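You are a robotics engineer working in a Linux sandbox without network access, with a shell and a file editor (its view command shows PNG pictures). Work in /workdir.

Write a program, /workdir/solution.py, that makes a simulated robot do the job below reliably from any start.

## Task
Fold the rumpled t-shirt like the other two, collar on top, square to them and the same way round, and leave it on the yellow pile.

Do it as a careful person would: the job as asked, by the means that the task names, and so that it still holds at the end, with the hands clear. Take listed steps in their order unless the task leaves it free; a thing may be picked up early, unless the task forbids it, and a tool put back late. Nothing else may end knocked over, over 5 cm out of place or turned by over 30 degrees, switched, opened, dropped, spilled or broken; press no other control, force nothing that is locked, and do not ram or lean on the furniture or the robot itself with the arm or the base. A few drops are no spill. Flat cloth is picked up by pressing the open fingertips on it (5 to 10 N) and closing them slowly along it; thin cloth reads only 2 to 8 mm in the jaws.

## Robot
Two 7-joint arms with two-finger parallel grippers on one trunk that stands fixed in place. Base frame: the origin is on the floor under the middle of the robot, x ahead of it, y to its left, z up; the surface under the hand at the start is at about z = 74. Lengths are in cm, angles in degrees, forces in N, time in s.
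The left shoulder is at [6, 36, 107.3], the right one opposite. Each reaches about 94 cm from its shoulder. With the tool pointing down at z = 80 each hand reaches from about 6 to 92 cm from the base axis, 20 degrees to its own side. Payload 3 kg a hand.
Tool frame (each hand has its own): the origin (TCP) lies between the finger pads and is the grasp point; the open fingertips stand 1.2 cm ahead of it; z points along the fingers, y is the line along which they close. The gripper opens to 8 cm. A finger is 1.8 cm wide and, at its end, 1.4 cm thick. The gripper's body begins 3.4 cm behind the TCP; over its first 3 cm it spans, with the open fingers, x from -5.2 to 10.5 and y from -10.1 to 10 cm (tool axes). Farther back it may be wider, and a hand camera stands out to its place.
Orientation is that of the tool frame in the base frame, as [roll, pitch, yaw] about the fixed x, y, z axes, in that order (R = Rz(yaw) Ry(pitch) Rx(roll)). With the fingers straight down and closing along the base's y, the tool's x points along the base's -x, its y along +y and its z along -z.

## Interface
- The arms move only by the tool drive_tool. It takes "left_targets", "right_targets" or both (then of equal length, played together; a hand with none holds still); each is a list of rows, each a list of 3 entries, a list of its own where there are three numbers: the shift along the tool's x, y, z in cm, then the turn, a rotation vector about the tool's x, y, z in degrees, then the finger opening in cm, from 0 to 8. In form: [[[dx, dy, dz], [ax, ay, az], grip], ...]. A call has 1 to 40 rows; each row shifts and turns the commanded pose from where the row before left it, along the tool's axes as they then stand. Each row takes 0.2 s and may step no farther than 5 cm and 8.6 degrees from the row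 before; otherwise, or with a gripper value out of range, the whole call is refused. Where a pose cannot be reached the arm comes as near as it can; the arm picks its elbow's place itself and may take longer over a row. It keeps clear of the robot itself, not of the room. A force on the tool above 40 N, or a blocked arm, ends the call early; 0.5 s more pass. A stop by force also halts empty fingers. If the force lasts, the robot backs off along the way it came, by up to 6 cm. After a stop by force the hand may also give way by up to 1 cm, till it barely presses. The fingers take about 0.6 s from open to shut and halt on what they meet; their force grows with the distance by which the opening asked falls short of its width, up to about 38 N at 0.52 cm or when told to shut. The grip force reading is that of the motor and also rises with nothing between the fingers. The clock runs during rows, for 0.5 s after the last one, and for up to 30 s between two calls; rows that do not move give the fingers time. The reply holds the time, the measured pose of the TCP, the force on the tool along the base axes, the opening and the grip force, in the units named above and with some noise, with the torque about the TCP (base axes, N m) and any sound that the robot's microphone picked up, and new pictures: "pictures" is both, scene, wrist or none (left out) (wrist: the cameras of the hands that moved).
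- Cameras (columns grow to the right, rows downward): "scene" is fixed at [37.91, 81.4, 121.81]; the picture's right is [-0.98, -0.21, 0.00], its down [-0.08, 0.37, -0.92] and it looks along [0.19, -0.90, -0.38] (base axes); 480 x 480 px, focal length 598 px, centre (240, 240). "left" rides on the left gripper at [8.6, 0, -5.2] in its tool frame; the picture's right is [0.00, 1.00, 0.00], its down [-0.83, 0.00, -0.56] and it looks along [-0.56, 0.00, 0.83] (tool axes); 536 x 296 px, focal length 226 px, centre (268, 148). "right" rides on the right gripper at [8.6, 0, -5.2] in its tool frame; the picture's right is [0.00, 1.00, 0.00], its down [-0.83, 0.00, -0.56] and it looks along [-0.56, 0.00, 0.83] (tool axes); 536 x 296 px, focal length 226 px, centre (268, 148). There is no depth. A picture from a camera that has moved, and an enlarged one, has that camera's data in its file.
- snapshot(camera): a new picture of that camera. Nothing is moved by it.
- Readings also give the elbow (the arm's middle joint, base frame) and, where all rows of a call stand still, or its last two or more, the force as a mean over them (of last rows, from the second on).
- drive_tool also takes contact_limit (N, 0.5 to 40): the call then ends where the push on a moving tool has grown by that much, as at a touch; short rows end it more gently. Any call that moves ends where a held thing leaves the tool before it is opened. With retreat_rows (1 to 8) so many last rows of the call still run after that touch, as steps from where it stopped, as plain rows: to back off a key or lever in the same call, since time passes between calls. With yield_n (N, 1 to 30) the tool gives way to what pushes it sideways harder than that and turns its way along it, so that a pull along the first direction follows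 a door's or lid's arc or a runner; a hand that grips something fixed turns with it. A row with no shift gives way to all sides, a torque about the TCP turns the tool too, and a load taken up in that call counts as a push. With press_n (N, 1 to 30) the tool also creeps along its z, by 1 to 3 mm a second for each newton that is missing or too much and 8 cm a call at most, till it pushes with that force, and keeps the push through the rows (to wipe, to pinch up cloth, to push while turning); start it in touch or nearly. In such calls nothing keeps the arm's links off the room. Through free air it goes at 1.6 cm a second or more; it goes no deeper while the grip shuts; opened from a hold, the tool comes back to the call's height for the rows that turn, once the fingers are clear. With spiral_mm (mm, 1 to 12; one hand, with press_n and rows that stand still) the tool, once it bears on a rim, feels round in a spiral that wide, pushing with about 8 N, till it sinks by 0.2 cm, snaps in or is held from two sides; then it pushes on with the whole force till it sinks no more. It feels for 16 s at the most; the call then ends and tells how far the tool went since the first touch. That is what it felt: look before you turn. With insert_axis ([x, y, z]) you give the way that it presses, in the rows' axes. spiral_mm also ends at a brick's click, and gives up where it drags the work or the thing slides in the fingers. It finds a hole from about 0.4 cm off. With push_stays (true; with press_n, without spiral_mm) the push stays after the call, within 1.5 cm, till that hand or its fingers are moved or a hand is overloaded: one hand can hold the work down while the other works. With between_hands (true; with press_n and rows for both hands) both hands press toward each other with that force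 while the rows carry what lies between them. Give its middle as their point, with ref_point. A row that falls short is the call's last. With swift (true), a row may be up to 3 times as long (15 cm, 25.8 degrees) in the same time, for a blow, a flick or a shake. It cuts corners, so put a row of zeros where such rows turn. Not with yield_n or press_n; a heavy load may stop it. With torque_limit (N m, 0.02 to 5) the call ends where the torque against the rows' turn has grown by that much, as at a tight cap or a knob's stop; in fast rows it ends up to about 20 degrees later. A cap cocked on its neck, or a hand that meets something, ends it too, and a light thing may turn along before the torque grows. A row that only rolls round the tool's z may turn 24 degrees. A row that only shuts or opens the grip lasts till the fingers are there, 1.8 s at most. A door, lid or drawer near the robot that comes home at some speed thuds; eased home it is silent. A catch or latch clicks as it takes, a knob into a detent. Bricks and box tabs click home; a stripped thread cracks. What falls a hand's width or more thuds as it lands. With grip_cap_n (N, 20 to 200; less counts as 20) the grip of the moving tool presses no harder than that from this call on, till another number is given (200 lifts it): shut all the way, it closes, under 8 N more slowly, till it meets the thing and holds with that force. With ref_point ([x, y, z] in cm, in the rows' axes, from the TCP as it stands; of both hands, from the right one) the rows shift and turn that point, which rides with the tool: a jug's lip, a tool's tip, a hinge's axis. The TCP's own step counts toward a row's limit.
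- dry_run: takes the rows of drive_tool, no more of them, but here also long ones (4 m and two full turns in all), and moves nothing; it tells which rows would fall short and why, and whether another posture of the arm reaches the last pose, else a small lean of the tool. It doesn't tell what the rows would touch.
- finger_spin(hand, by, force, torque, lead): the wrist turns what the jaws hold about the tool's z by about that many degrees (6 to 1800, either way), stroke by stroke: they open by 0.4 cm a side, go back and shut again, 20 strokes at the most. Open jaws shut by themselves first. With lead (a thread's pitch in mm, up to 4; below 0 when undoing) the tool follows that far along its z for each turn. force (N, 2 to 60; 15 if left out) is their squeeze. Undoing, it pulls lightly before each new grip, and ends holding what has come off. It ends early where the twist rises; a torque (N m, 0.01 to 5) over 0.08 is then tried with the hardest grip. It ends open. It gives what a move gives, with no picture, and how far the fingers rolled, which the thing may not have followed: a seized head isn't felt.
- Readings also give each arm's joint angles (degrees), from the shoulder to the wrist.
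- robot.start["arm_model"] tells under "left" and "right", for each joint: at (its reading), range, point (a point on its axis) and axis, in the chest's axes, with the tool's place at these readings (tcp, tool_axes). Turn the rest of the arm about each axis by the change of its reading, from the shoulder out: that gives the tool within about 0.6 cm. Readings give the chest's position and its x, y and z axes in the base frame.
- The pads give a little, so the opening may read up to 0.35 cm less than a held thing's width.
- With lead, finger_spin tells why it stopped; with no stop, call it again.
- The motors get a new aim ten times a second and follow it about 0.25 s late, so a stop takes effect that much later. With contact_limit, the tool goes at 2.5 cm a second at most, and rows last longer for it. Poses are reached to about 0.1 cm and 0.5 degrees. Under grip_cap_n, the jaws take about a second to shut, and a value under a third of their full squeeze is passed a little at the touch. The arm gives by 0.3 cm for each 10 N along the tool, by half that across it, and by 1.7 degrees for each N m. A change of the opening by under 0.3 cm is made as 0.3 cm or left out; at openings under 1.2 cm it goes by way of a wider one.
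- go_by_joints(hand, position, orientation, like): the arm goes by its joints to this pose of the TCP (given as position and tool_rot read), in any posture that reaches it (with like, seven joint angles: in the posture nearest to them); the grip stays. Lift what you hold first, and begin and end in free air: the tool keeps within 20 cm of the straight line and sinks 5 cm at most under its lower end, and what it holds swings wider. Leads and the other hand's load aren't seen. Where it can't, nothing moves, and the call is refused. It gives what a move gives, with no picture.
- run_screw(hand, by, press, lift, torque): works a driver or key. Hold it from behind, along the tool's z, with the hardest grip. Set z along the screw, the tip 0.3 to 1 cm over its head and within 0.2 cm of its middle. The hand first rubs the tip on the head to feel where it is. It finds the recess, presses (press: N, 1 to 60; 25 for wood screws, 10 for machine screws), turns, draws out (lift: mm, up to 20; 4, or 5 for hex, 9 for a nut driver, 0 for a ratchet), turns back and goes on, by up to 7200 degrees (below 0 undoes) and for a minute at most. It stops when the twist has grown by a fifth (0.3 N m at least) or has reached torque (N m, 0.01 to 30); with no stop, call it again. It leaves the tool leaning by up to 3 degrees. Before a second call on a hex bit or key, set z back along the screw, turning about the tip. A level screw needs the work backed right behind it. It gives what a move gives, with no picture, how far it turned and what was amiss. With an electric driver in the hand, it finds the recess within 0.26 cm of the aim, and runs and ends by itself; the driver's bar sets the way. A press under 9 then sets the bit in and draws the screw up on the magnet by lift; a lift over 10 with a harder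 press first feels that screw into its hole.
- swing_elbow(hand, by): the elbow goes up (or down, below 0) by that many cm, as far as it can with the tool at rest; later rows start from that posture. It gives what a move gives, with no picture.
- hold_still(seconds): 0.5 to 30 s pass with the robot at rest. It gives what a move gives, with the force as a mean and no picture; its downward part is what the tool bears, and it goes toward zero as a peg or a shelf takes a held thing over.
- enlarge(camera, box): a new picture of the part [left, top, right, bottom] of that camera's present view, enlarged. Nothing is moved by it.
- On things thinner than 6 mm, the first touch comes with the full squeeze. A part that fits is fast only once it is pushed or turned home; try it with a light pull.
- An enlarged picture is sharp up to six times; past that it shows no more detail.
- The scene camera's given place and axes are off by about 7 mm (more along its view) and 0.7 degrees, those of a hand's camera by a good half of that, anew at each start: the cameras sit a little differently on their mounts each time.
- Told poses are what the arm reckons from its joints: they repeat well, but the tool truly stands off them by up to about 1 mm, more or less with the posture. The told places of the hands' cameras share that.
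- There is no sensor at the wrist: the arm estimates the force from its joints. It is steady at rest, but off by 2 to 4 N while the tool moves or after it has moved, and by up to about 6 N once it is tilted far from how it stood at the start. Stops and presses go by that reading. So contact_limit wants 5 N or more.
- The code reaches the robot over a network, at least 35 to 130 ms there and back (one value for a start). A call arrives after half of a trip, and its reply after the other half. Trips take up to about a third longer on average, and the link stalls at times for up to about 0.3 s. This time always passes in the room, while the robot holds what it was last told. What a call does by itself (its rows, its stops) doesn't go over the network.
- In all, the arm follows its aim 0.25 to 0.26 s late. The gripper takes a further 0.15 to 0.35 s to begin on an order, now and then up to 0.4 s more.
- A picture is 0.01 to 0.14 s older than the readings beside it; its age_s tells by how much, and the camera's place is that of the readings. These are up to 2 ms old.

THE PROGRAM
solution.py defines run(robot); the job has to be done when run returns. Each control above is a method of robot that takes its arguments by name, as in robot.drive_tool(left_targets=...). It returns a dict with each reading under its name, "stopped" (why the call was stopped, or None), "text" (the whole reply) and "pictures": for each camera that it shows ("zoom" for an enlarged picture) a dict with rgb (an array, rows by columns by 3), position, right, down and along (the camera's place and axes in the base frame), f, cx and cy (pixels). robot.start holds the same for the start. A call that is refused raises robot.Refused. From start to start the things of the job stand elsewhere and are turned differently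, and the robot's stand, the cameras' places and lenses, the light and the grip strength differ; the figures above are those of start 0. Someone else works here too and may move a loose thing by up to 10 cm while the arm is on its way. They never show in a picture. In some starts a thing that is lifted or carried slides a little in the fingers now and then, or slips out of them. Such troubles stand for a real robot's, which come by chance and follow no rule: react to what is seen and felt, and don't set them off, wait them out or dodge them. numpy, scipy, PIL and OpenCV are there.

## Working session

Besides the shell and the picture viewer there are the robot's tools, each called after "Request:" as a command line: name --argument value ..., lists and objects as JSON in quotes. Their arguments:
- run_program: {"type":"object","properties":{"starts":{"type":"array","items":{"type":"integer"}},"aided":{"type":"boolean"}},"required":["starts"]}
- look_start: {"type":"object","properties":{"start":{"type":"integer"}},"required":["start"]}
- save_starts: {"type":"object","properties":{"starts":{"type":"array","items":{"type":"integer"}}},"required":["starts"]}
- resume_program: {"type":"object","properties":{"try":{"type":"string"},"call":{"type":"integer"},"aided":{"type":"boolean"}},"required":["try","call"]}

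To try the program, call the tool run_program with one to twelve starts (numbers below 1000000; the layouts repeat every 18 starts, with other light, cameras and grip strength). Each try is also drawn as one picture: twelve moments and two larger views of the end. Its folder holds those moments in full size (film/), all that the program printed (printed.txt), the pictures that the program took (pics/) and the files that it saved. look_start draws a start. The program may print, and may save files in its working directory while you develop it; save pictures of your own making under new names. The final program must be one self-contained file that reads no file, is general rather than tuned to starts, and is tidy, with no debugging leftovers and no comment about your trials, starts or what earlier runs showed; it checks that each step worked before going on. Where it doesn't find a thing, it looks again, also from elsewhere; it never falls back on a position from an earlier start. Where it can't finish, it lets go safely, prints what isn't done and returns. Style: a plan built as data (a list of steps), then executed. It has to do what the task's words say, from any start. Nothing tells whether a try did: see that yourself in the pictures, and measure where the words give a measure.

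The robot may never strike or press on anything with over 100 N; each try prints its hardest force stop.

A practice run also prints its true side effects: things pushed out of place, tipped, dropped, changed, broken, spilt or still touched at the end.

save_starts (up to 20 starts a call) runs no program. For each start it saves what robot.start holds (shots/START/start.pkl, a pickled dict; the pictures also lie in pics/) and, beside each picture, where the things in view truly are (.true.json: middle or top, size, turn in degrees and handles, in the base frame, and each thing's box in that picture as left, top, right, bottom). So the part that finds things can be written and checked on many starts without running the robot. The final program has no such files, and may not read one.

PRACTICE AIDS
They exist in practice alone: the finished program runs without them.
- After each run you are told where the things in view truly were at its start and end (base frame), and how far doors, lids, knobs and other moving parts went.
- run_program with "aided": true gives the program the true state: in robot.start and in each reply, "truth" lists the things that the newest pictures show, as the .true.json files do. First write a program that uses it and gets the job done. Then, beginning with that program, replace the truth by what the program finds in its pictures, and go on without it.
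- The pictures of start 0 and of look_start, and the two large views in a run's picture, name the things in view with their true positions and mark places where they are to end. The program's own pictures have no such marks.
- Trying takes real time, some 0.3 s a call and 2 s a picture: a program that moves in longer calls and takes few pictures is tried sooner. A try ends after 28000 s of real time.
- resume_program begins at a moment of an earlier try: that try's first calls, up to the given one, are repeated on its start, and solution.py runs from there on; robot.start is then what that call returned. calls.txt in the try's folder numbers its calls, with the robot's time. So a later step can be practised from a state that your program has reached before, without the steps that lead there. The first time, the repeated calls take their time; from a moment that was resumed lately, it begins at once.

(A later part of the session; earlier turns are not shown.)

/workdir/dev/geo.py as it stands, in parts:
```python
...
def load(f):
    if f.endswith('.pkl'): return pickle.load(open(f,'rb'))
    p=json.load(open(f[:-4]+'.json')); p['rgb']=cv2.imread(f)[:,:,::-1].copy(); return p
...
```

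Request:
run_program --starts '[0,1,2,3,4,5,8,10,11,14,15,16]' --aided true

```text
start 0: the program ran to its end; ended at 161 s after 94 calls; force stops 1, the hardest at 40 N; side effects: none; picture: runs/023_start0/film.png
truly, at the start (base frame, cm): yellow pile top [52.2, -29.4, 78.0], turned -122.0 degrees; yellow t-shirt middle [70.3, 33.3, 76.2], its own corners (two of the hem, then the upper outer ends) [[75.0, 36.3, 74.3], [69.9, 32.7, 74.2], [66.2, 39.0, 74.1], [76.2, 22.5, 74.2]], the middle of its top edge [66.2, 29.2, 74.2], 22% lying open; yellow pile middle [51.5, -29.6, 77.1], turned -121.0 degrees; folded yellow t-shirt middle [52.4, -29.3, 75.0], turned -123.0 degrees
truly, at the end (base frame, cm): yellow pile top [52.2, -29.4, 78.0], turned -122.0 degrees; yellow t-shirt middle [70.3, 33.3, 76.2], its own corners (two of the hem, then the upper outer ends) [[75.0, 36.3, 74.3], [69.9, 32.7, 74.2], [66.2, 39.0, 74.1], [76.2, 22.5, 74.2]], the middle of its top edge [66.2, 29.2, 74.2], 22% lying open; yellow pile middle [51.5, -29.6, 77.1], turned -121.0 degrees; folded yellow t-shirt middle [52.4, -29.3, 75.0], turned -123.0 degrees
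Not done: fold one side in, fold the other side in, fold it in half, lay it on the pile, check how it lies (a move did not arrive: out of reach).

start 1: the program ran to its end; ended at 205 s after 110 calls; force stops 2, the hardest at 40 N; side effects: none; picture: runs/023_start1/film.png
truly, at the start (base frame, cm): yellow pile top [55.3, -21.4, 78.0], turned -63.0 degrees; yellow t-shirt middle [68.4, 38.2, 76.2], its own corners (two of the hem, then the upper outer ends) [[72.7, 41.8, 74.3], [68.1, 37.6, 74.2], [63.6, 43.4, 74.1], [75.5, 28.2, 74.2]], the middle of its top edge [64.8, 33.7, 74.2], 22% lying open; yellow pile middle [55.0, -22.1, 77.1], turned -61.0 degrees; folded yellow t-shirt middle [55.7, -21.6, 75.0], turned -64.0 degrees
truly, at the end (base frame, cm): yellow pile top [55.3, -21.4, 78.0], turned -63.0 degrees; yellow t-shirt middle [68.4, 38.2, 76.2], its own corners (two of the hem, then the upper outer ends) [[72.7, 41.8, 74.3], [68.1, 37.6, 74.2], [63.6, 43.4, 74.1], [75.5, 28.2, 74.2]], the middle of its top edge [64.8, 33.7, 74.2], 22% lying open; yellow pile middle [55.0, -22.1, 77.1], turned -61.0 degrees; folded yellow t-shirt middle [55.7, -21.6, 75.0], turned -64.0 degrees
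Not done: fold one side in, fold the other side in, fold it in half, lay it on the pile, check how it lies (a move did not arrive: out of reach).

start 2: the program ran to its end; ended at 145 s after 97 calls; force stops 3, the hardest at 40 N; side effects: none; picture: runs/023_start2/film.png
truly, at the start (base frame, cm): yellow pile top [64.1, -37.7, 78.0], turned -59.0 degrees; yellow t-shirt middle [70.8, 23.4, 76.2], its own corners (two of the hem, then the upper outer ends) [[75.8, 25.9, 74.3], [70.4, 22.8, 74.2], [67.3, 29.5, 74.1], [75.6, 12.1, 74.2]], the middle of its top edge [66.3, 19.8, 74.2], 22% lying open; yellow pile middle [64.0, -38.4, 77.1], turned -57.0 degrees; folded yellow t-shirt middle [64.5, -37.8, 75.0], turned -60.0 degrees
truly, at the end (base frame, cm): yellow pile top [64.1, -37.7, 78.0], turned -59.0 degrees; yellow t-shirt middle [70.8, 23.4, 76.2], its own corners (two of the hem, then the upper outer ends) [[75.8, 25.9, 74.3], [70.4, 22.8, 74.2], [67.3, 29.5, 74.1], [75.6, 12.1, 74.2]], the middle of its top edge [66.3, 19.8, 74.2], 22% lying open; yellow pile middle [64.0, -38.4, 77.1], turned -57.0 degrees; folded yellow t-shirt middle [64.5, -37.8, 75.0], turned -60.0 degrees
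Not done: fold one side in, fold the other side in, fold it in half, lay it on the pile, check how it lies (a move did not arrive: out of reach).

start 3: the program ran to its end; ended at 161 s after 93 calls; force stops 0; side effects: none; picture: runs/023_start3/film.png
truly, at the start (base frame, cm): yellow pile top [57.1, -65.8, 78.0], turned -65.0 degrees; yellow t-shirt middle [67.7, -5.4, 76.2], its own corners (two of the hem, then the upper outer ends) [[72.1, -2.0, 74.3], [67.4, -6.1, 74.2], [63.2, -0.1, 74.1], [74.5, -15.7, 74.1]], the middle of its top edge [64.0, -9.8, 74.2], 22% lying open
truly, at the end (base frame, cm): yellow pile top [57.1, -65.8, 78.0], turned -65.0 degrees; yellow t-shirt middle [67.7, -5.4, 76.2], its own corners (two of the hem, then the upper outer ends) [[72.1, -2.0, 74.3], [67.4, -6.1, 74.2], [63.2, -0.1, 74.1], [74.5, -15.7, 74.1]], the middle of its top edge [64.0, -9.8, 74.2], 22% lying open; yellow pile middle [56.9, -66.5, 77.1], turned -63.0 degrees
Not done: fold one side in, fold the other side in, fold it in half, lay it on the pile, check how it lies (a move did not arrive: out of reach).

start 4: the program ran to its end; ended at 102 s after 74 calls; force stops 0; side effects: none; picture: runs/023_start4/film.png
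truly, at the start (base frame, cm): yellow pile top [60.9, -35.6, 78.0], turned -63.0 degrees; yellow t-shirt middle [74.3, 27.3, 76.2], its own corners (two of the hem, then the upper outer ends) [[79.3, 29.7, 74.3], [73.9, 26.7, 74.2], [70.9, 33.5, 74.1], [78.9, 15.9, 74.1]], the middle of its top edge [69.8, 23.8, 74.2], 22% lying open; yellow pile middle [60.7, -36.2, 77.1], turned -62.0 degrees; folded yellow t-shirt middle [61.3, -35.7, 75.0], turned -64.0 degrees
truly, at the end (base frame, cm): yellow pile top [60.9, -35.6, 78.0], turned -63.0 degrees; yellow t-shirt middle [74.3, 27.3, 76.2], its own corners (two of the hem, then the upper outer ends) [[79.3, 29.7, 74.3], [73.9, 26.7, 74.2], [70.9, 33.5, 74.1], [78.9, 15.9, 74.1]], the middle of its top edge [69.8, 23.8, 74.2], 22% lying open; yellow pile middle [60.7, -36.2, 77.1], turned -62.0 degrees; folded yellow t-shirt middle [61.3, -35.7, 75.0], turned -64.0 degrees
Not done: lay it flat, face down, fold one side in, fold the other side in, fold it in half, lay it on the pile, check how it lies (a move did not arrive: out of reach).

start 5: the program ran to its end; ended at 93 s after 64 calls; force stops 2, the hardest at 40 N; side effects: none; picture: runs/023_start5/film.png
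truly, at the start (base frame, cm): yellow pile top [51.8, -33.5, 78.0], turned -86.0 degrees; yellow t-shirt middle [64.2, 20.4, 76.2], its own corners (two of the hem, then the upper outer ends) [[69.6, 21.8, 74.3], [63.7, 20.0, 74.2], [62.2, 27.1, 74.1], [66.4, 8.3, 74.2]], the middle of its top edge [59.1, 17.9, 74.2], 22% lying open; yellow pile middle [51.3, -34.0, 77.1], turned -85.0 degrees; folded yellow t-shirt middle [52.5, -33.2, 75.0], turned -87.0 degrees
truly, at the end (base frame, cm): yellow pile top [51.8, -33.5, 78.0], turned -86.0 degrees; yellow t-shirt middle [64.2, 20.4, 76.2], its own corners (two of the hem, then the upper outer ends) [[69.6, 21.8, 74.3], [63.7, 20.0, 74.2], [62.2, 27.1, 74.1], [66.4, 8.3, 74.2]], the middle of its top edge [59.1, 17.9, 74.2], 22% lying open; yellow pile middle [51.3, -34.0, 77.1], turned -85.0 degrees; folded yellow t-shirt middle [52.5, -33.2, 75.0], turned -87.0 degrees
Not done: lay it flat, face down, fold one side in, fold the other side in, fold it in half, lay it on the pile, check how it lies (a move did not arrive: stopped in row 2 (left hand): the arm was blocked; the commanded pose is now the measured one).

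start 8: the program ran to its end; ended at 153 s after 101 calls; force stops 0; side effects: none; picture: runs/023_start8/film.png
truly, at the start (base frame, cm): yellow pile top [63.7, -21.2, 78.0], turned -82.0 degrees; yellow t-shirt middle [78.3, 34.7, 76.2], its own corners (two of the hem, then the upper outer ends) [[82.3, 38.6, 74.3], [78.1, 34.1, 74.2], [73.2, 39.6, 74.1], [86.2, 25.3, 74.2]], the middle of its top edge [75.1, 29.9, 74.2], 22% lying open; yellow pile middle [63.2, -21.7, 77.1], turned -80.0 degrees; folded yellow t-shirt middle [64.3, -20.5, 75.0], turned -83.0 degrees
truly, at the end (base frame, cm): yellow pile top [63.7, -21.2, 78.0], turned -82.0 degrees; yellow t-shirt middle [78.3, 34.7, 76.2], its own corners (two of the hem, then the upper outer ends) [[82.3, 38.6, 74.3], [78.1, 34.1, 74.2], [73.2, 39.6, 74.1], [86.2, 25.3, 74.2]], the middle of its top edge [75.1, 29.9, 74.2], 22% lying open; yellow pile middle [63.2, -21.7, 77.1], turned -80.0 degrees; folded yellow t-shirt middle [64.3, -20.5, 75.0], turned -83.0 degrees
Not done: fold one side in, fold the other side in, fold it in half, lay it on the pile, check how it lies (a move did not arrive: stopped in row 7 (left hand): the arm was blocked (arm near the other arm); the commanded pose is now the measured one).

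start 10: the program ran to its end; ended at 153 s after 92 calls; force stops 1, the hardest at 40 N; side effects: none; picture: runs/023_start10/film.png
truly, at the start (base frame, cm): yellow pile top [58.1, -43.1, 78.0], turned -87.0 degrees; yellow t-shirt middle [67.7, 16.2, 76.2], its own corners (two of the hem, then the upper outer ends) [[73.3, 16.5, 74.3], [67.1, 15.9, 74.2], [67.0, 23.2, 74.1], [67.4, 3.9, 74.2]], the middle of its top edge [62.1, 14.7, 74.2], 22% lying open; yellow pile middle [57.6, -43.6, 77.1], turned -86.0 degrees; folded yellow t-shirt middle [58.9, -43.0, 75.0], turned -89.0 degrees
truly, at the end (base frame, cm): yellow pile top [58.1, -43.1, 78.0], turned -87.0 degrees; yellow t-shirt middle [67.7, 16.2, 76.2], its own corners (two of the hem, then the upper outer ends) [[73.3, 16.5, 74.3], [67.1, 15.9, 74.2], [67.0, 23.2, 74.1], [67.4, 3.9, 74.2]], the middle of its top edge [62.1, 14.7, 74.2], 22% lying open; yellow pile middle [57.6, -43.6, 77.1], turned -86.0 degrees; folded yellow t-shirt middle [58.9, -43.0, 75.0], turned -89.0 degrees
Not done: fold one side in, fold the other side in, fold it in half, lay it on the pile, check how it lies (a move did not arrive: out of reach).

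start 11: the program ran to its end; ended at 103 s after 74 calls; force stops 0; side effects: none; picture: runs/023_start11/film.png
truly, at the start (base frame, cm): yellow pile top [67.1, -28.4, 78.0], turned -70.0 degrees; yellow t-shirt middle [81.7, 33.6, 76.2], its own corners (two of the hem, then the upper outer ends) [[86.7, 36.0, 74.3], [81.3, 33.0, 74.2], [78.3, 39.8, 74.1], [86.3, 22.2, 74.1]], the middle of its top edge [77.2, 30.0, 74.2], 22% lying open; yellow pile middle [66.8, -29.0, 77.1], turned -68.0 degrees; folded yellow t-shirt middle [67.6, -28.1, 75.0], turned -71.0 degrees
truly, at the end (base frame, cm): yellow pile top [67.1, -28.4, 78.0], turned -70.0 degrees; yellow t-shirt middle [81.7, 33.6, 76.2], its own corners (two of the hem, then the upper outer ends) [[86.7, 36.0, 74.3], [81.3, 33.0, 74.2], [78.3, 39.8, 74.1], [86.3, 22.2, 74.1]], the middle of its top edge [77.2, 30.0, 74.2], 22% lying open
Not done: lay it flat, face down, fold one side in, fold the other side in, fold it in half, lay it on the pile, check how it lies (a move did not arrive: out of reach).

start 14: the program ran to its end; ended at 176 s after 104 calls; force stops 2, the hardest at 40 N; side effects: none; picture: runs/023_start14/film.png
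truly, at the start (base frame, cm): yellow pile top [48.3, -18.0, 78.0], turned -70.0 degrees; yellow t-shirt middle [64.1, 38.1, 76.2], its own corners (two of the hem, then the upper outer ends) [[68.9, 40.9, 74.3], [63.8, 37.5, 74.2], [60.2, 44.0, 74.1], [69.6, 27.1, 74.1]], the middle of its top edge [59.9, 34.2, 74.2], 22% lying open; yellow pile middle [48.0, -18.6, 77.1], turned -69.0 degrees; folded yellow t-shirt middle [48.8, -17.8, 75.0], turned -72.0 degrees
truly, at the end (base frame, cm): yellow pile top [48.3, -18.0, 78.0], turned -70.0 degrees; yellow t-shirt middle [64.1, 38.1, 76.2], its own corners (two of the hem, then the upper outer ends) [[68.9, 40.9, 74.3], [63.8, 37.5, 74.2], [60.2, 44.0, 74.1], [69.6, 27.1, 74.1]], the middle of its top edge [59.9, 34.2, 74.2], 22% lying open; yellow pile middle [48.0, -18.6, 77.1], turned -69.0 degrees; folded yellow t-shirt middle [48.8, -17.8, 75.0], turned -72.0 degrees
Not done: fold one side in, fold the other side in, fold it in half, lay it on the pile, check how it lies (a move did not arrive: out of reach).

start 15: the program ran to its end; ended at 108 s after 73 calls; force stops 0; side effects: none; picture: runs/023_start15/film.png
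truly, at the start (base frame, cm): yellow pile top [66.1, -33.2, 78.0], turned -99.0 degrees; yellow t-shirt middle [81.4, 20.5, 76.2], its own corners (two of the hem, then the upper outer ends) [[86.7, 22.1, 74.3], [80.9, 20.0, 74.2], [78.9, 27.1, 74.1], [84.2, 8.5, 74.1]], the middle of its top edge [76.3, 17.6, 74.2], 22% lying open; yellow pile middle [65.5, -33.6, 77.1], turned -98.0 degrees; folded yellow t-shirt middle [66.5, -34.0, 75.0], turned -100.0 degrees
truly, at the end (base frame, cm): yellow pile top [66.1, -33.2, 78.0], turned -99.0 degrees; yellow t-shirt middle [81.4, 20.5, 76.2], its own corners (two of the hem, then the upper outer ends) [[86.7, 22.1, 74.3], [80.9, 20.0, 74.2], [78.9, 27.1, 74.1], [84.2, 8.5, 74.1]], the middle of its top edge [76.3, 17.6, 74.2], 22% lying open; yellow pile middle [65.5, -33.6, 77.1], turned -98.0 degrees
Not done: lay it flat, face down, fold one side in, fold the other side in, fold it in half, lay it on the pile, check how it lies (a move did not arrive: out of reach).

start 16: the program ran to its end; ended at 176 s after 105 calls; force stops 0; side effects: none; picture: runs/023_start16/film.png
truly, at the start (base frame, cm): yellow pile top [48.8, -39.9, 78.0], turned -68.0 degrees; yellow t-shirt middle [64.3, 25.8, 76.2], its own corners (two of the hem, then the upper outer ends) [[69.8, 26.7, 74.3], [63.7, 25.3, 74.2], [62.8, 32.6, 74.1], [65.5, 13.5, 74.2]], the middle of its top edge [58.9, 23.6, 74.2], 22% lying open; yellow pile middle [48.5, -40.6, 77.1], turned -67.0 degrees; folded yellow t-shirt middle [49.2, -39.8, 75.0], turned -70.0 degrees
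truly, at the end (base frame, cm): yellow pile top [48.8, -39.9, 78.0], turned -68.0 degrees; yellow t-shirt middle [64.3, 25.8, 76.2], its own corners (two of the hem, then the upper outer ends) [[69.8, 26.7, 74.3], [63.7, 25.3, 74.2], [62.8, 32.6, 74.1], [65.5, 13.5, 74.2]], the middle of its top edge [58.9, 23.6, 74.2], 22% lying open; yellow pile middle [48.5, -40.6, 77.1], turned -67.0 degrees; folded yellow t-shirt middle [49.2, -39.8, 75.0], turned -70.0 degrees
Not done: fold one side in, fold the other side in, fold it in half, lay it on the pile, check how it lies (a move did not arrive: out of reach).
```

```bash
cd /workdir && for s in 0 1 2 3 4 5 8 10 11 14 15 16; do echo "== $s"; grep -E "AT |!!|^lay|^fold side|survey" runs/023_start$s/log.txt | sed -E 's/np.float64//g; s/array//g; s/hand out of reach, approached as far as the arm can//; s/([0-9]\.[0-9])[0-9]+/\1/g; s/; the commanded pose is now the measured one//' | awk '/^lay/{print "lay",$2,$3,$4,$(NF-6),$(NF-5),$(NF-4),$(NF-3),$(NF-2),$(NF-1),$NF; next}{print}' | cut -c1-230 | head -14; done
```

```text
== 0
survey 30.0 -86.2 44.6 [ 51.6 -29. ] -30.6 [21.9 18.2] [69.2 33.1] ((-15.5), (44.6)) bench [74.  10.4]
lay [1. 0.] {'left': 47.4} turn -35.6 to [36. 10.4] 0
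   AT ['lay_flat', 'overview', 'look_down'] [ 70.9  27.  100.3] [ 67.8 -20.5  98.1]
   !! #42 ['stopped in row 5 (left hand): the force on the tool passed its limit at 40 N (the readings are from after the stop)']
   AT ['lay_flat', 'overview', 'look_down'] [ 70.9  27.1 100.2] [ 67.9 -20.3  98.3]
   !! #46 ['stopped in row 1 (left hand): the arm was blocked (hand on something outside)']
   AT ['lay_flat', 'overview', 'look_down'] [ 70.   26.6 100.5] [ 67.8 -20.1  98.3]
   !! #47 ['stopped in row 2 (left hand): the arm was blocked']
lay [-1. 0.] {'left': 90.0} turn 0.0 to [31.7 10.4] 0
fold side 1.0 {'right': (([72.2, -5.6]), ([0., 1.]), (179.9)), 'left': (([ 42.9, -15. ]), ([0., 1.]), (-0.0))}
   AT ['fold_first_side', 'fold_side', 'pinch_edges', 'hover'] [ 44.   -1.3 106.7] [ 57.2 -19.2  98.2]
   !! #65 ['left : row 5 (row 5: the arm would meet the other arm; short by 1.1 cm and 0.0 degrees)']
   AT ['fold_first_side', 'fold_side', 'fold_over'] [42.9 -8.9 84.3] [72.2 -2.7 78.5]
   !! #74 ['right : row 3 (row 3: joint 1 at its end (1 is at the shoulder); short by 0.7 cm and 0.0 degrees)']
== 1
survey 30.0 -76.6 54.2 [ 54.8 -22.1] 29.0 [21.8 18.3] [68.1 38.1] ((-8.8), (54.2)) bench [73.  11.1]
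lay [1. 0.] {'left': 47.3} turn -35.7 to [36. 11.1] 0
   AT ['lay_flat', 'overview', 'look_down'] [ 71.3  28.  100.2] [ 67.6 -18.8  98.2]
   !! #42 ['stopped in row 5 (left hand): the force on the tool passed its limit at 40 N (the readings are from after the stop)']
   AT ['put_down'] [ 71.   28.1 100.2] [ 67.7 -18.2  98.3]
   !! #45 ['stopped in row 1 (left hand): the arm was blocked (hand on something outside)']
   AT ['lay_flat', 'overview', 'look_down'] [ 71.   36.8 100.2] [ 67.7 -27.9  98.2]
   !! #46 ['stopped in row 3 (left hand): the force on the tool passed its limit at 40 N (the readings are from after the stop)']
   AT ['put_down'] [ 70.8  36.9 100.3] [ 67.7 -27.7  98.5]
   !! #47 ['stopped in row 1 (left hand): the arm was blocked (hand on something outside)']
   AT ['lay_flat', 'overview', 'look_down'] [ 70.8  37.1 100.2] [ 67.7 -28.6  98.9]
   !! #50 ['stopped in row 2 (left hand): the arm was blocked']
   AT ['lay_flat', 'overview', 'look_down'] [ 69.9  36.1 100.9] [ 67.7 -28.2  98.9]
   !! #51 ['stopped in row 2 (left hand): the arm was blocked']
== 2
survey 34.8 -90.2 40.2 [ 63.2 -37.4] 32.7 [21.6 18.9] [69.7 23.9] ((-23.6), (40.2)) bench [79.8  0.4]
lay [1. 0.] {'left': 47.4} turn -35.6 to [37.8 0.4] 0
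lay [-1. 0.] {'left': 90.0} turn 0.0 to [37.5 0.4] 0
fold side 1.0 {'right': (([ 77.8, -15.6]), ([0., 1.]), (179.9)), 'left': (([ 48.9, -24.8]), ([0., 1.]), (-0.0))}
   AT ['fold_first_side', 'fold_side', 'pinch_edges', 'hover'] [ 50.1 -11.  106.7] [ 58.8 -27.4  98.6]
   !! #58 ['left : row 6 (row 6: the arm would meet the other arm; short by 2.1 cm and 1.0 degrees)', 'right hand out of reach, approached as far as the arm can: row 6 (row 6: the arm would meet the other arm; short by 1.0 cm and 
   AT ['fold_first_side', 'fold_side', 'pinch_edges', 'hover'] [ 49.8 -11.1 107. ] [ 63.4 -24.4  93.7]
   !! #59 ['right : row 4 (row 4: the arm would meet the other arm; short by 2.6 cm and 8.0 degrees)']
   AT ['fold_first_side', 'fold_side', 'pinch_edges', 'hover'] [ 49.8 -11.1 106.9] [ 63.4 -24.4  93.7]
   !! #60 ['left : row 1 (row 1: the arm would meet the other arm; short by 4.4 cm and 1.0 degrees)']
   AT ['fold_first_side', 'fold_side', 'pinch_edges', 'hover'] [ 49.8 -11.1 106.9] [ 63.4 -24.4  93.7]
   !! #61 ['right : row 1 (row 1: the arm would meet the other arm; short by 2.6 cm and 8.0 degrees)']
   AT ['fold_first_side', 'fold_side', 'pinch_edges', 'hover'] [ 49.8 -11.1 106.9] [ 63.4 -24.4  93.7]
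   !! #62 ['left : row 1 (row 1: the arm would meet the other arm; short by 4.6 cm and 1.0 degrees)']
== 3
survey 35.6 -95.0 10.2 [ 56.5 -65.6] 25.8 [21.7 20.1] [66.7 -6.1] ((-51.8), (10.2)) bench [ 72.6 -11.9]
lay [1. 0.] {'left': turn -35.4 to [ 38.6 -11.9] 0
   AT ['lay_flat', 'lay', 'let_go'] [77.6 -2.6 76.8] [ 75.6 -27.6  76.9]
   !! #41 ['left : row 1 (row 1: the arm is stretched; short by 0.8 cm and 0.0 degrees)']
lay [-1. 0.] {'left': turn 0.0 to [ 30.3 -11.9] 0
fold side 1.0 {'right': (([ 70.6, -28. ]), ([-0.,  1.]), (180.1)), 'left': (([ 42.1, -37. ]), ([-0.,  1.]), (0.1))}
   AT ['fold_first_side', 'fold_side', 'fold_over'] [ 42.1 -33.2  82. ] [ 70.6 -25.2  78.5]
   !! #65 ['left : row 3 (row 3: the arm would meet the other arm; short by 0.3 cm and 1.0 degrees)']
fold side 1.0 {'right': (([ 70.6, -28. ]), ([-0.,  1.]), (180.0)), 'left': (([ 42.1, -37. ]), ([-0.,  1.]), (0.0))}
   AT ['fold_first_side', 'fold_side', 'fold_over'] [ 42.  -33.3  81.6] [ 70.6 -25.2  78.5]
   !! #80 ['left : row 3 (row 3: the arm would meet the other arm; short by 0.8 cm and 3.0 degrees)']
fold side 1.0 {'right': (([ 70.6, -28. ]), ([-0.,  1.]), (180.0)), 'left': (([ 42.1, -37. ]), ([-0.,  1.]), (0.0))}
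   AT ['fold_first_side', 'fold_side', 'pinch_edges', 'hover'] [ 41.8 -11.3  96.5] [ 63.  -22.9  99.9]
   !! #88 ['left : row 7 (row 7: the arm would meet the other arm; short by 5.8 cm and 2.0 degrees)']
== 4
survey 40.0 -87.8 45.0 [ 60.  -36.4] 28.4 [22.1 19.1] [72.9 27.3] ((-22.6), (45.0)) bench [81.   0.3]
lay [1. 0.] {'left': 47.6} turn -35.4 to [43. 0.3] 0
   AT ['lay_flat', 'lay', 'let_go'] [82.1  9.2 76.8] [ 80.  -15.4  76.7]
   !! #41 ['left : row 1 (row 1: the arm is stretched; short by 0.7 cm and 0.0 degrees)']
   AT ['lay_flat', 'overview', 'look_down'] [ 58.8   0.5 117.6] [ 42.2 -38.  106.1]
   !! #42 ['left : row 9 (row 9: the arm is stretched; short by 5.3 cm and 12.0 degrees)']
   AT ['lay_flat', 'overview', 'look_down'] [ 58.4   0.2 117.8] [ 42.2 -38.1 106.1]
   !! #43 ['left : row 1 (row 1: the arm is stretched; short by 2.3 cm and 5.0 degrees)']
   AT ['lay_flat', 'overview', 'look_down'] [ 58.1   0.1 118. ] [ 41.9 -38.  106. ]
   !! #45 ['left : row 1 (row 1: the arm is stretched; short by 2.3 cm and 5.0 degrees)']
   AT ['lay_flat', 'overview', 'look_down'] [ 56.8   1.3 120.2] [ 42.  -38.  105.9]
   !! #49 ['left : row 4 (row 4: the arm is stretched; short by 4.5 cm and 3.0 degrees)']
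   AT ['lay_flat', 'overview', 'look_down'] [ 56.7   1.1 120.1] [ 42.  -38.  105.9]
   !! #50 ['left : row 1 (row 1: the arm is stretched; short by 4.2 cm and 3.0 degrees)']
== 5
survey 26.4 -90.6 39.4 [ 51.9 -33.4] 5.7 [21.9 18.4] [64.5 20.1] ((-23.1), (39.4)) bench [71.4  4.8]
lay [1. 0.] {'left': 47.3} turn -35.7 to [36. 4.8] 0
   AT ['lay_flat', 'overview', 'look_down'] [70.6 22.1 99.1] [ 67.9 -25.6  97.4]
   !! #42 ['stopped in row 5 (left hand): the force on the tool passed its limit at 40 N (the readings are from after the stop)']
   AT ['lay_flat', 'overview', 'look_down'] [70.5 22.5 99.3] [ 68.2 -26.6  98.2]
   !! #46 ['stopped in row 2 (left hand): the arm was blocked']
   AT ['lay_flat', 'overview', 'look_down'] [70.  22.4 99.3] [ 68.1 -26.   98.2]
   !! #47 ['stopped in row 2 (left hand): the arm was blocked']
   AT ['lay_flat', 'overview', 'look_down'] [69.  22.2 99.3] [ 42.  -37.9 106. ]
   !! #49 ['stopped in row 2 (left hand): the arm was blocked']
   AT ['put_down'] [69.  22.2 99.3] [ 42.1 -37.9 106. ]
   !! #50 ['stopped in row 1 (left hand): the arm was blocked (hand on something outside)']
   AT ['lay_flat', 'overview', 'look_down'] [68.9 31.3 99.3] [ 42.  -46.8 106.6]
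   !! #53 ['stopped in row 3 (left hand): the force on the tool passed its limit at 40 N (the readings are from after the stop)']
== 8
survey 40.4 -81.0 49.0 [ 62.9 -21.3] 9.4 [21.7 18. ] [77.  34.1] ((-10.6), (49.0)) bench [76.4  9.3]
lay [1. 0.] {'left': 47.5} turn -35.4 to [43.4 9.3] 0
lay [-1. 0.] {'left': 89.8} turn -0.1 to [34.1 9.3] 0
fold side 1.0 {'right': (([74.6, -6.6]), ([-0.,  1.]), (180.0)), 'left': (([ 45.5, -16. ]), ([-0.,  1.]), (0.0))}
   AT ['fold_first_side', 'fold_side', 'pinch_edges', 'hover'] [ 46.5  -1.2 108.2] [ 58.2 -17.4  98.5]
   !! #58 ['left : row 5 (row 5: the arm would meet the other arm; short by 3.1 cm and 1.0 degrees)']
   AT ['fold_first_side', 'fold_side', 'pinch_edges', 'close_on_cloth'] [ 45.5 -14.5  75.5] [74.6 -5.4 75.5]
   !! #66 ['right : row 5 (row 5: joint 1 at its end (1 is at the shoulder); short by 0.4 cm and 0.0 degrees)']
   AT ['fold_first_side', 'fold_side', 'fold_over'] [ 45.4 -13.6  77.8] [74.5 -5.4 75.7]
   !! #67 ['right : row 1 (row 1: joint 1 at its end (1 is at the shoulder); short by 0.9 cm and 0.0 degrees)']
fold side 1.0 {'right': (([74.6, -6.6]), ([-0.,  1.]), (180.0)), 'left': (([ 45.5, -16. ]), ([-0.,  1.]), (0.0))}
   AT ['fold_first_side', 'fold_side', 'pinch_edges', 'hover'] [46.6 -7.9 99.9] [ 62.  -14.7  96.4]
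   !! #75 ['right : row 7 (row 7: the arm would meet the other arm; short by 3.5 cm and 15.0 degrees)']
   AT ['fold_first_side', 'fold_side', 'pinch_edges', 'hover'] [46.6 -8.  99.9] [ 63.  -13.9  95. ]
== 10
survey 29.6 -93.8 35.4 [ 56.3 -42.6] 4.0 [21.8 18.7] [66.5 16.5] ((-32.5), (35.4)) bench [74.6  0.5]
lay [1. 0.] {'left': 47.5} turn -35.5 to [36. 0.5] 0
   AT ['lay_flat', 'overview', 'look_down'] [ 70.5  16.7 100.5] [ 67.4 -29.5  98.2]
   !! #42 ['stopped in row 5 (left hand): the force on the tool passed its limit at 40 N (the readings are from after the stop)']
   AT ['put_down'] [ 70.6  16.9 100.2] [ 67.5 -28.8  97.9]
   !! #43 ['stopped in row 1 (left hand): the arm was blocked (hand on something outside)']
lay [-1. 0.] {'left': 90.0} turn 0.0 to [32.3 0.5] 0
fold side 1.0 {'right': (([ 72.8, -15.6]), ([0., 1.]), (179.9)), 'left': (([ 43.5, -24.8]), ([0., 1.]), (-0.0))}
   AT ['fold_first_side', 'fold_side', 'fold_over'] [43.5 -0.6 85.4] [72.9 -6.8 79.6]
   !! #69 ['right : row 10 (row 10: joint 1 at its end (1 is at the shoulder); short by 0.4 cm and 1.0 degrees)']
fold side 1.0 {'right': (([ 72.8, -15.6]), ([-0.,  1.]), (180.1)), 'left': (([ 44.1, -24.6]), ([-0.,  1.]), (0.1))}
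   AT ['fold_first_side', 'fold_side', 'pinch_edges', 'hover'] [ 44.5 -13.5 103.7] [ 59.2 -25.1  97.5]
   !! #77 ['left : row 6 (row 6: the arm would meet the other arm; short by 1.1 cm and 0.0 degrees)', 'right hand out of reach, approached as far as the arm can: row 6 (row 6: the arm would meet the other arm; short by 1.6 cm and 
   AT ['fold_first_side', 'fold_side', 'pinch_edges', 'hover'] [ 44.5 -13.5 103.7] [ 59.3 -25.1  97.5]
== 11
survey 44.8 -81.4 49.4 [ 66.3 -28.6] 21.8 [22.1 18.6] [80.6 33. ] ((-15.9), (49.4)) bench [79.8  2.1]
lay [1. 0.] {'left': 47.4} turn -35.5 to [47.8 2.1] 0
   AT ['lay_flat', 'lay', 'let_go'] [86.9 10.7 76.7] [ 84.2 -13.7  76.7]
   !! #41 ['left : row 1 (row 1: the arm is stretched; short by 0.6 cm and 0.0 degrees)', 'right hand out of reach, approached as far as the arm can: row 1 (row 1: the arm is stretched; short by 0.5 cm and 0.0 degrees)']
   AT ['lay_flat', 'overview', 'look_down'] [ 66.1   5.1 114.3] [ 48.  -32.4 104.4]
   !! #42 ['left : row 8 (row 8: the arm is stretched; short by 3.9 cm and 9.0 degrees)']
   AT ['lay_flat', 'overview', 'look_down'] [ 65.9   5.  114.5] [ 48.  -32.4 104.4]
   !! #43 ['left : row 1 (row 1: the arm is stretched; short by 2.4 cm and 5.0 degrees)']
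   AT ['lay_flat', 'overview', 'look_down'] [ 65.6   4.8 114.7] [ 42.  -33.9 106. ]
   !! #45 ['left : row 1 (row 1: the arm is stretched; short by 2.3 cm and 5.0 degrees)']
   AT ['lay_flat', 'overview', 'look_down'] [ 65.7   9.  115.2] [ 42.  -39.9 106.5]
   !! #49 ['left : row 1 (row 1: joint 4 at its end (1 is at the shoulder); short by 1.8 cm and 0.0 degrees)']
   AT ['lay_flat', 'overview', 'look_down'] [ 64.3   6.3 116.7] [ 42.  -39.9 106.5]
   !! #50 ['left : row 2 (row 2: the arm is stretched; short by 2.9 cm and 5.0 degrees)']
== 14
survey 24.8 -77.0 54.6 [ 47.7 -18.7] 21.8 [21.8 18.2] [63.7 38.1] ((-6.1), (54.6)) bench [64.8 14.8]
lay [1. 0.] {'left': 47.5} turn -35.5 to [36. 14.8] 0
   AT ['lay_flat', 'overview', 'look_down'] [70.9 32.3 99.1] [ 68.3 -14.9  97.2]
   !! #42 ['stopped in row 5 (left hand): the arm was blocked']
   AT ['lay_flat', 'overview', 'look_down'] [69.3 31.4 99.4] [ 68.6 -14.7  98. ]
   !! #43 ['stopped in row 2 (left hand): the force on the tool passed its limit at 40 N (the readings are from after the stop)']
   AT ['lay_flat', 'overview', 'look_down'] [68.9 31.4 99.5] [ 42.  -24.2 106. ]
   !! #45 ['stopped in row 2 (left hand): the arm was blocked']
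   AT ['put_down'] [68.8 31.4 99.5] [ 42.  -24.2 106. ]
   !! #46 ['stopped in row 1 (left hand): the arm was blocked']
   AT ['lay_flat', 'overview', 'look_down'] [67.8 42.2 99.7] [ 42.  -35.3 106.4]
   !! #49 ['stopped in row 4 (left hand): the arm was blocked']
   AT ['lay_flat', 'overview', 'look_down'] [66.7 41.5 99.8] [ 42.  -35.3 106.4]
   !! #50 ['stopped in row 2 (left hand): the arm was blocked']
== 15
survey 45.6 -91.4 39.4 [ 64.9 -33.2] -7.1 [22.2 18.4] [81.1 20.8] ((-22.6), (39.4)) bench [80.6  1.3]
lay [1. 0.] {'left': 47.5} turn -35.4 to [48.6 1.3] 0
   AT ['lay_flat', 'lay', 'let_go'] [87.8 10.2 76.5] [ 84.5 -14.7  76.7]
   !! #41 ['left : row 1 (row 1: the arm is stretched; short by 0.3 cm and 0.0 degrees)', 'right hand out of reach, approached as far as the arm can: row 1 (row 1: the arm is stretched; short by 1.1 cm and 0.0 degrees)']
   AT ['lay_flat', 'overview', 'look_down'] [ 67.1   4.8 114. ] [ 48.1 -36.  104.4]
   !! #42 ['left : row 8 (row 8: the arm is stretched; short by 4.5 cm and 10.0 degrees)']
   AT ['lay_flat', 'overview', 'look_down'] [ 66.9   4.6 114.2] [ 48.1 -36.  104.4]
   !! #43 ['left : row 1 (row 1: the arm is stretched; short by 2.5 cm and 6.0 degrees)']
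   AT ['lay_flat', 'overview', 'look_down'] [ 66.3   4.1 114.6] [ 42.  -38.  105.9]
   !! #45 ['left : row 1 (row 1: the arm is stretched; short by 1.9 cm and 4.0 degrees)']
   AT ['lay_flat', 'overview', 'look_down'] [ 63.7   6.  118.3] [ 42.1 -38.  106. ]
   !! #49 ['left : row 4 (row 4: the arm is stretched; short by 8.7 cm and 10.0 degrees)']
   AT ['lay_flat', 'overview', 'look_down'] [ 63.6   5.7 118.3] [ 42. -38. 106.]
   !! #50 ['left : row 1 (row 1: the arm is stretched; short by 4.1 cm and 5.0 degrees)']
== 16
survey 29.6 -91.8 40.2 [ 48.2 -40.6] 23.2 [22.1 18.9] [63.  25.8] ((-27.5), (40.2)) bench [74.6  0.4]
lay [1. 0.] {'left': 47.5} turn -35.5 to [36. 0.4] 0
lay [-1. 0.] {'left': 90.0} turn 0.0 to [32.3 0.4] 0
fold side 1.0 {'right': (([ 72.8, -15.6]), ([0., 1.]), (179.9)), 'left': (([ 43.5, -25. ]), ([0., 1.]), (-0.0))}
   AT ['fold_first_side', 'fold_side', 'pinch_edges', 'hover'] [ 44.6  -9.9 108.6] [ 55.7 -28.   99.3]
   !! #58 ['left : row 4 (row 4: the arm would meet the other arm; short by 1.2 cm and 1.0 degrees)']
   AT ['fold_first_side', 'fold_side', 'fold_over'] [43.5  0.9 83.4] [72.8 -6.7 79.3]
   !! #67 ['right : row 11 (row 11: joint 1 at its end (1 is at the shoulder); short by 0.8 cm and 2.0 degrees)']
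fold side 1.0 {'right': (([ 72.8, -15.6]), ([0., 1.]), (179.9)), 'left': (([ 43.7, -24.8]), ([0., 1.]), (-0.0))}
   AT ['fold_first_side', 'fold_side', 'pinch_edges', 'hover'] [ 44.3 -13.3 104.2] [ 60.5 -24.1  96.8]
   !! #75 ['left : row 6 (row 6: the arm would meet the other arm; short by 1.8 cm and 1.0 degrees)']
   AT ['fold_first_side', 'fold_side', 'fold_over'] [43.7  0.9 83.4] [72.8 -6.8 79.4]
   !! #84 ['right : row 11 (row 11: joint 1 at its end (1 is at the shoulder); short by 0.8 cm and 2.0 degrees)']
fold side 1.0 {'right': (([ 72.8, -15.6]), ([0., 1.]), (179.9)), 'left': (([ 43.5, -25. ]), ([0., 1.]), (-0.0))}
```

```bash
cd /workdir && python3 - <<'EOF'
import pickle,glob,numpy as np
f=sorted(glob.glob('shots/*/start.pkl'))[0]; s=pickle.load(open(f,'rb'))
for h in ('left','right'):
    m=s['arm_model'][h]; print(h, {k:v for k,v in m.items() if k!='joints'} if isinstance(m,dict) else '')
    for j in (m['joints'] if isinstance(m,dict) and 'joints' in m else []): print('  ',j)
print([k for k in s])
EOF
ls runs/023_start8 runs/023_start8/pics | head -30; sed -n 60,70p runs/023_start8/calls.txt | cut -c1-300
```

```text
left {'at': [3.93, -1.86, 1.29, 121.17, 0.1, 60.64, 5.24], 'range': [[-164.0, 164.0], [-99.0, 99.0], [-164.0, 164.0], [6.0, 174.0], [-164.0, 164.0], [-33.0, 179.0], [-209.0, 119.0]], 'point': [[6.0, 36.0, 0.0], [6.0, 36.0, 0.0], [4.98, 36.07, 31.58], [13.19, 35.32, 31.85], [50.56, 31.92, 20.25], [50.56, 31.92, 20.25], [59.33, 31.12, 9.55]], 'axis': [[0.0, 0.0, -1.0], [0.0685, 0.9977, 0.0], [0.0324, -0.0022, -0.9995], [0.0909, 0.9959, 0.0007], [-0.8684, 0.0789, 0.4895], [0.0901, 0.9959, -0.0007], [-0.0007, 0.0008, 1.0]], 'slides': [False, False, False, False, False, False, False], 'tcp': [59.34, 31.11, -0.45], 'tool_axes': [[-1.0, -0.0012, -0.0007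], [-0.0012, 1.0, -0.0008], [0.0007, -0.0008, -1.0]]}
right {'at': [10.68, 3.05, 4.61, 109.39, -0.29, 67.55, 15.36], 'range': [[-164.0, 164.0], [-99.0, 99.0], [-164.0, 164.0], [6.0, 174.0], [-164.0, 164.0], [-33.0, 179.0], [-209.0, 119.0]], 'point': [[6.0, -36.0, 0.0], [6.0, -36.0, 0.0], [7.65, -35.69, 31.56], [15.6, -33.52, 31.12], [52.87, -23.3, 24.09], [52.87, -23.3, 24.09], [61.36, -20.97, 13.39]], 'axis': [[0.0, 0.0, 1.0], [-0.1853, 0.9827, 0.0], [0.0524, 0.0099, 0.9986], [-0.2635, 0.9647, 0.0043], [0.8912, 0.2451, -0.3816], [-0.2654, 0.9641, -0.0005], [0.0005, -0.0004, -1.0]], 'slides': [False, False, False, False, False, False, False], 'tcp': [61.36, -20.98, 3.39], 'tool_axes': [[-1.0, -0.0005, -0.0005], [-0.0005, 1.0, -0.0004], [0.0005, -0.0004, -1.0]]}
['stopped', 'text', 'clock', 'left_position', 'left_tool_rot', 'left_force', 'left_moment', 'left_grip_width', 'left_finger_force', 'left_joint angles', 'left_elbow', 'right_position', 'right_tool_rot', 'right_force', 'right_moment', 'right_grip_width', 'right_finger_force', 'right_joint angles', 'right_elbow', 'chest position', 'chest axes', 'pictures', 'arm_model']
runs/023_start8:
calls.txt
film
film.png
job032.pkl
job043.pkl
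job057.pkl
job074.pkl
job084.pkl
job094.pkl
log.txt
p002_left.pkl
p003_right.pkl
p005_left.pkl
p011_right.pkl
p013_right.pkl
p021_left.pkl
p023_left.pkl
p032_left.pkl
p043_left.pkl
p045_left.pkl
p046_right.pkl
p057_left.pkl
p061_right.pkl
p062_left.pkl
p074_left.pkl
p084_left.pkl
p094_left.pkl
pics
printed.txt
60 118.0 s drive_tool
61 122.1 s drive_tool
62 122.2 s snapshot
63 123.0 s drive_tool
64 123.1 s snapshot
65 124.0 s drive_tool
66 124.2 s snapshot
67 125.0 s drive_tool
68 125.1 s snapshot
69 125.8 s drive_tool
70 125.9 s snapshot
```

```bash
cd /workdir && ls runs/023_start8/pics | head -20; python3 - <<'EOF'
import pickle,glob
for f in sorted(glob.glob('/workdir/runs/016_start0/p*.pkl'))+sorted(glob.glob('/workdir/runs/021_start0/p*.pkl')):
    s=pickle.load(open(f,'rb'))['state']
    print(f[-26:], *[(s[h+'_position'],s[h+'_joint angles'],s[h+'_elbow']) for h in ('left',)])
EOF
```

```text
000_left.json
000_left.png
000_right.json
000_right.png
000_scene.json
000_scene.png
002_left.json
002_left.png
003_right.json
003_right.png
061_scene.json
061_scene.png
069_scene.json
069_scene.png
071_scene.json
071_scene.png
080_scene.json
080_scene.png
082_scene.json
082_scene.png
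s/016_start0/p005_left.pkl ([46.03, 12.07, 120.99], [22.5, -7.7, 4.6, 104.9, 7.8, 97.1, 27.0], [9.38, 33.9, 139.71])
s/016_start0/p016_left.pkl ([46.06, 12.07, 121.06], [27.5, -7.6, 0.0, 104.7, 7.1, 97.0, 27.6], [9.5, 34.09, 139.69])
s/021_start0/p001_left.pkl ([46.03, 11.69, 120.97], [4.4, -7.8, 21.7, 104.4, 9.7, 97.5, 25.9], [9.01, 32.71, 139.58])
s/021_start0/p004_left.pkl ([72.93, 20.86, 77.68], [-6.9, 50.7, 22.6, 91.7, -25.9, 42.8, -59.4], [35.4, 36.3, 121.39])
/021_start0/p005_right.pkl ([72.93, 20.86, 77.68], [-6.9, 50.7, 22.6, 91.7, -25.9, 42.8, -59.4], [35.4, 36.3, 121.39])
s/021_start0/p011_zoom.pkl ([72.25, 20.64, 77.03], [-6.7, 50.6, 22.4, 93.0, -25.9, 41.8, -59.1], [35.39, 36.3, 121.51])
s/021_start0/p012_zoom.pkl ([72.25, 20.64, 77.03], [-6.7, 50.6, 22.4, 93.0, -25.9, 41.8, -59.1], [35.39, 36.3, 121.51])
s/021_start0/p017_left.pkl ([36.98, 12.33, 120.94], [52.3, -22.8, -15.9, 119.3, 3.5, 95.5, 38.3], [4.79, 41.28, 139.48])
/021_start0/p018_scene.pkl ([36.98, 12.33, 120.94], [52.3, -22.8, -15.9, 119.3, 3.5, 95.5, 38.3], [4.79, 41.28, 139.48])
s/021_start0/p021_left.pkl ([51.02, 19.89, 79.01], [-6.7, 23.7, 22.2, 139.5, -25.8, 20.2, -46.6], [25.91, 35.2, 133.19])
/021_start0/p022_right.pkl ([51.02, 19.89, 79.01], [-6.7, 23.7, 22.2, 139.5, -25.8, 20.2, -46.6], [25.91, 35.2, 133.19])
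s/021_start0/p027_zoom.pkl ([49.08, 19.71, 77.58], [-4.3, 24.4, 19.9, 142.0, -28.5, 16.5, -43.5], [26.3, 34.69, 132.87])
s/021_start0/p028_zoom.pkl ([49.08, 19.71, 77.58], [-4.3, 24.4, 19.9, 142.0, -28.5, 16.5, -43.5], [26.3, 34.69, 132.87])
/021_start0/p030_right.pkl ([65.48, -29.77, 96.73], [35.1, 63.2, 25.6, 49.6, -30.1, 40.1, -62.6], [29.79, 14.91, 114.88])
/021_start0/p031_scene.pkl ([65.48, -29.77, 96.73], [35.1, 63.2, 25.6, 49.6, -30.1, 40.1, -62.6], [29.79, 14.91, 114.88])
/021_start0/p033_right.pkl ([51.82, -21.35, 82.15], [17.6, 64.8, 50.1, 76.1, -51.8, 62.1, -46.7], [33.5, 20.71, 115.99])
/021_start0/p037_right.pkl ([41.98, 42.34, 105.99], [-51.3, -40.5, 38.0, 150.3, 26.0, 66.0, -31.9], [0.21, 20.7, 135.53])
/021_start0/p038_scene.pkl ([41.98, 42.34, 105.99], [-51.3, -40.5, 38.0, 150.3, 26.0, 66.0, -31.9], [0.21, 20.7, 135.53])
```

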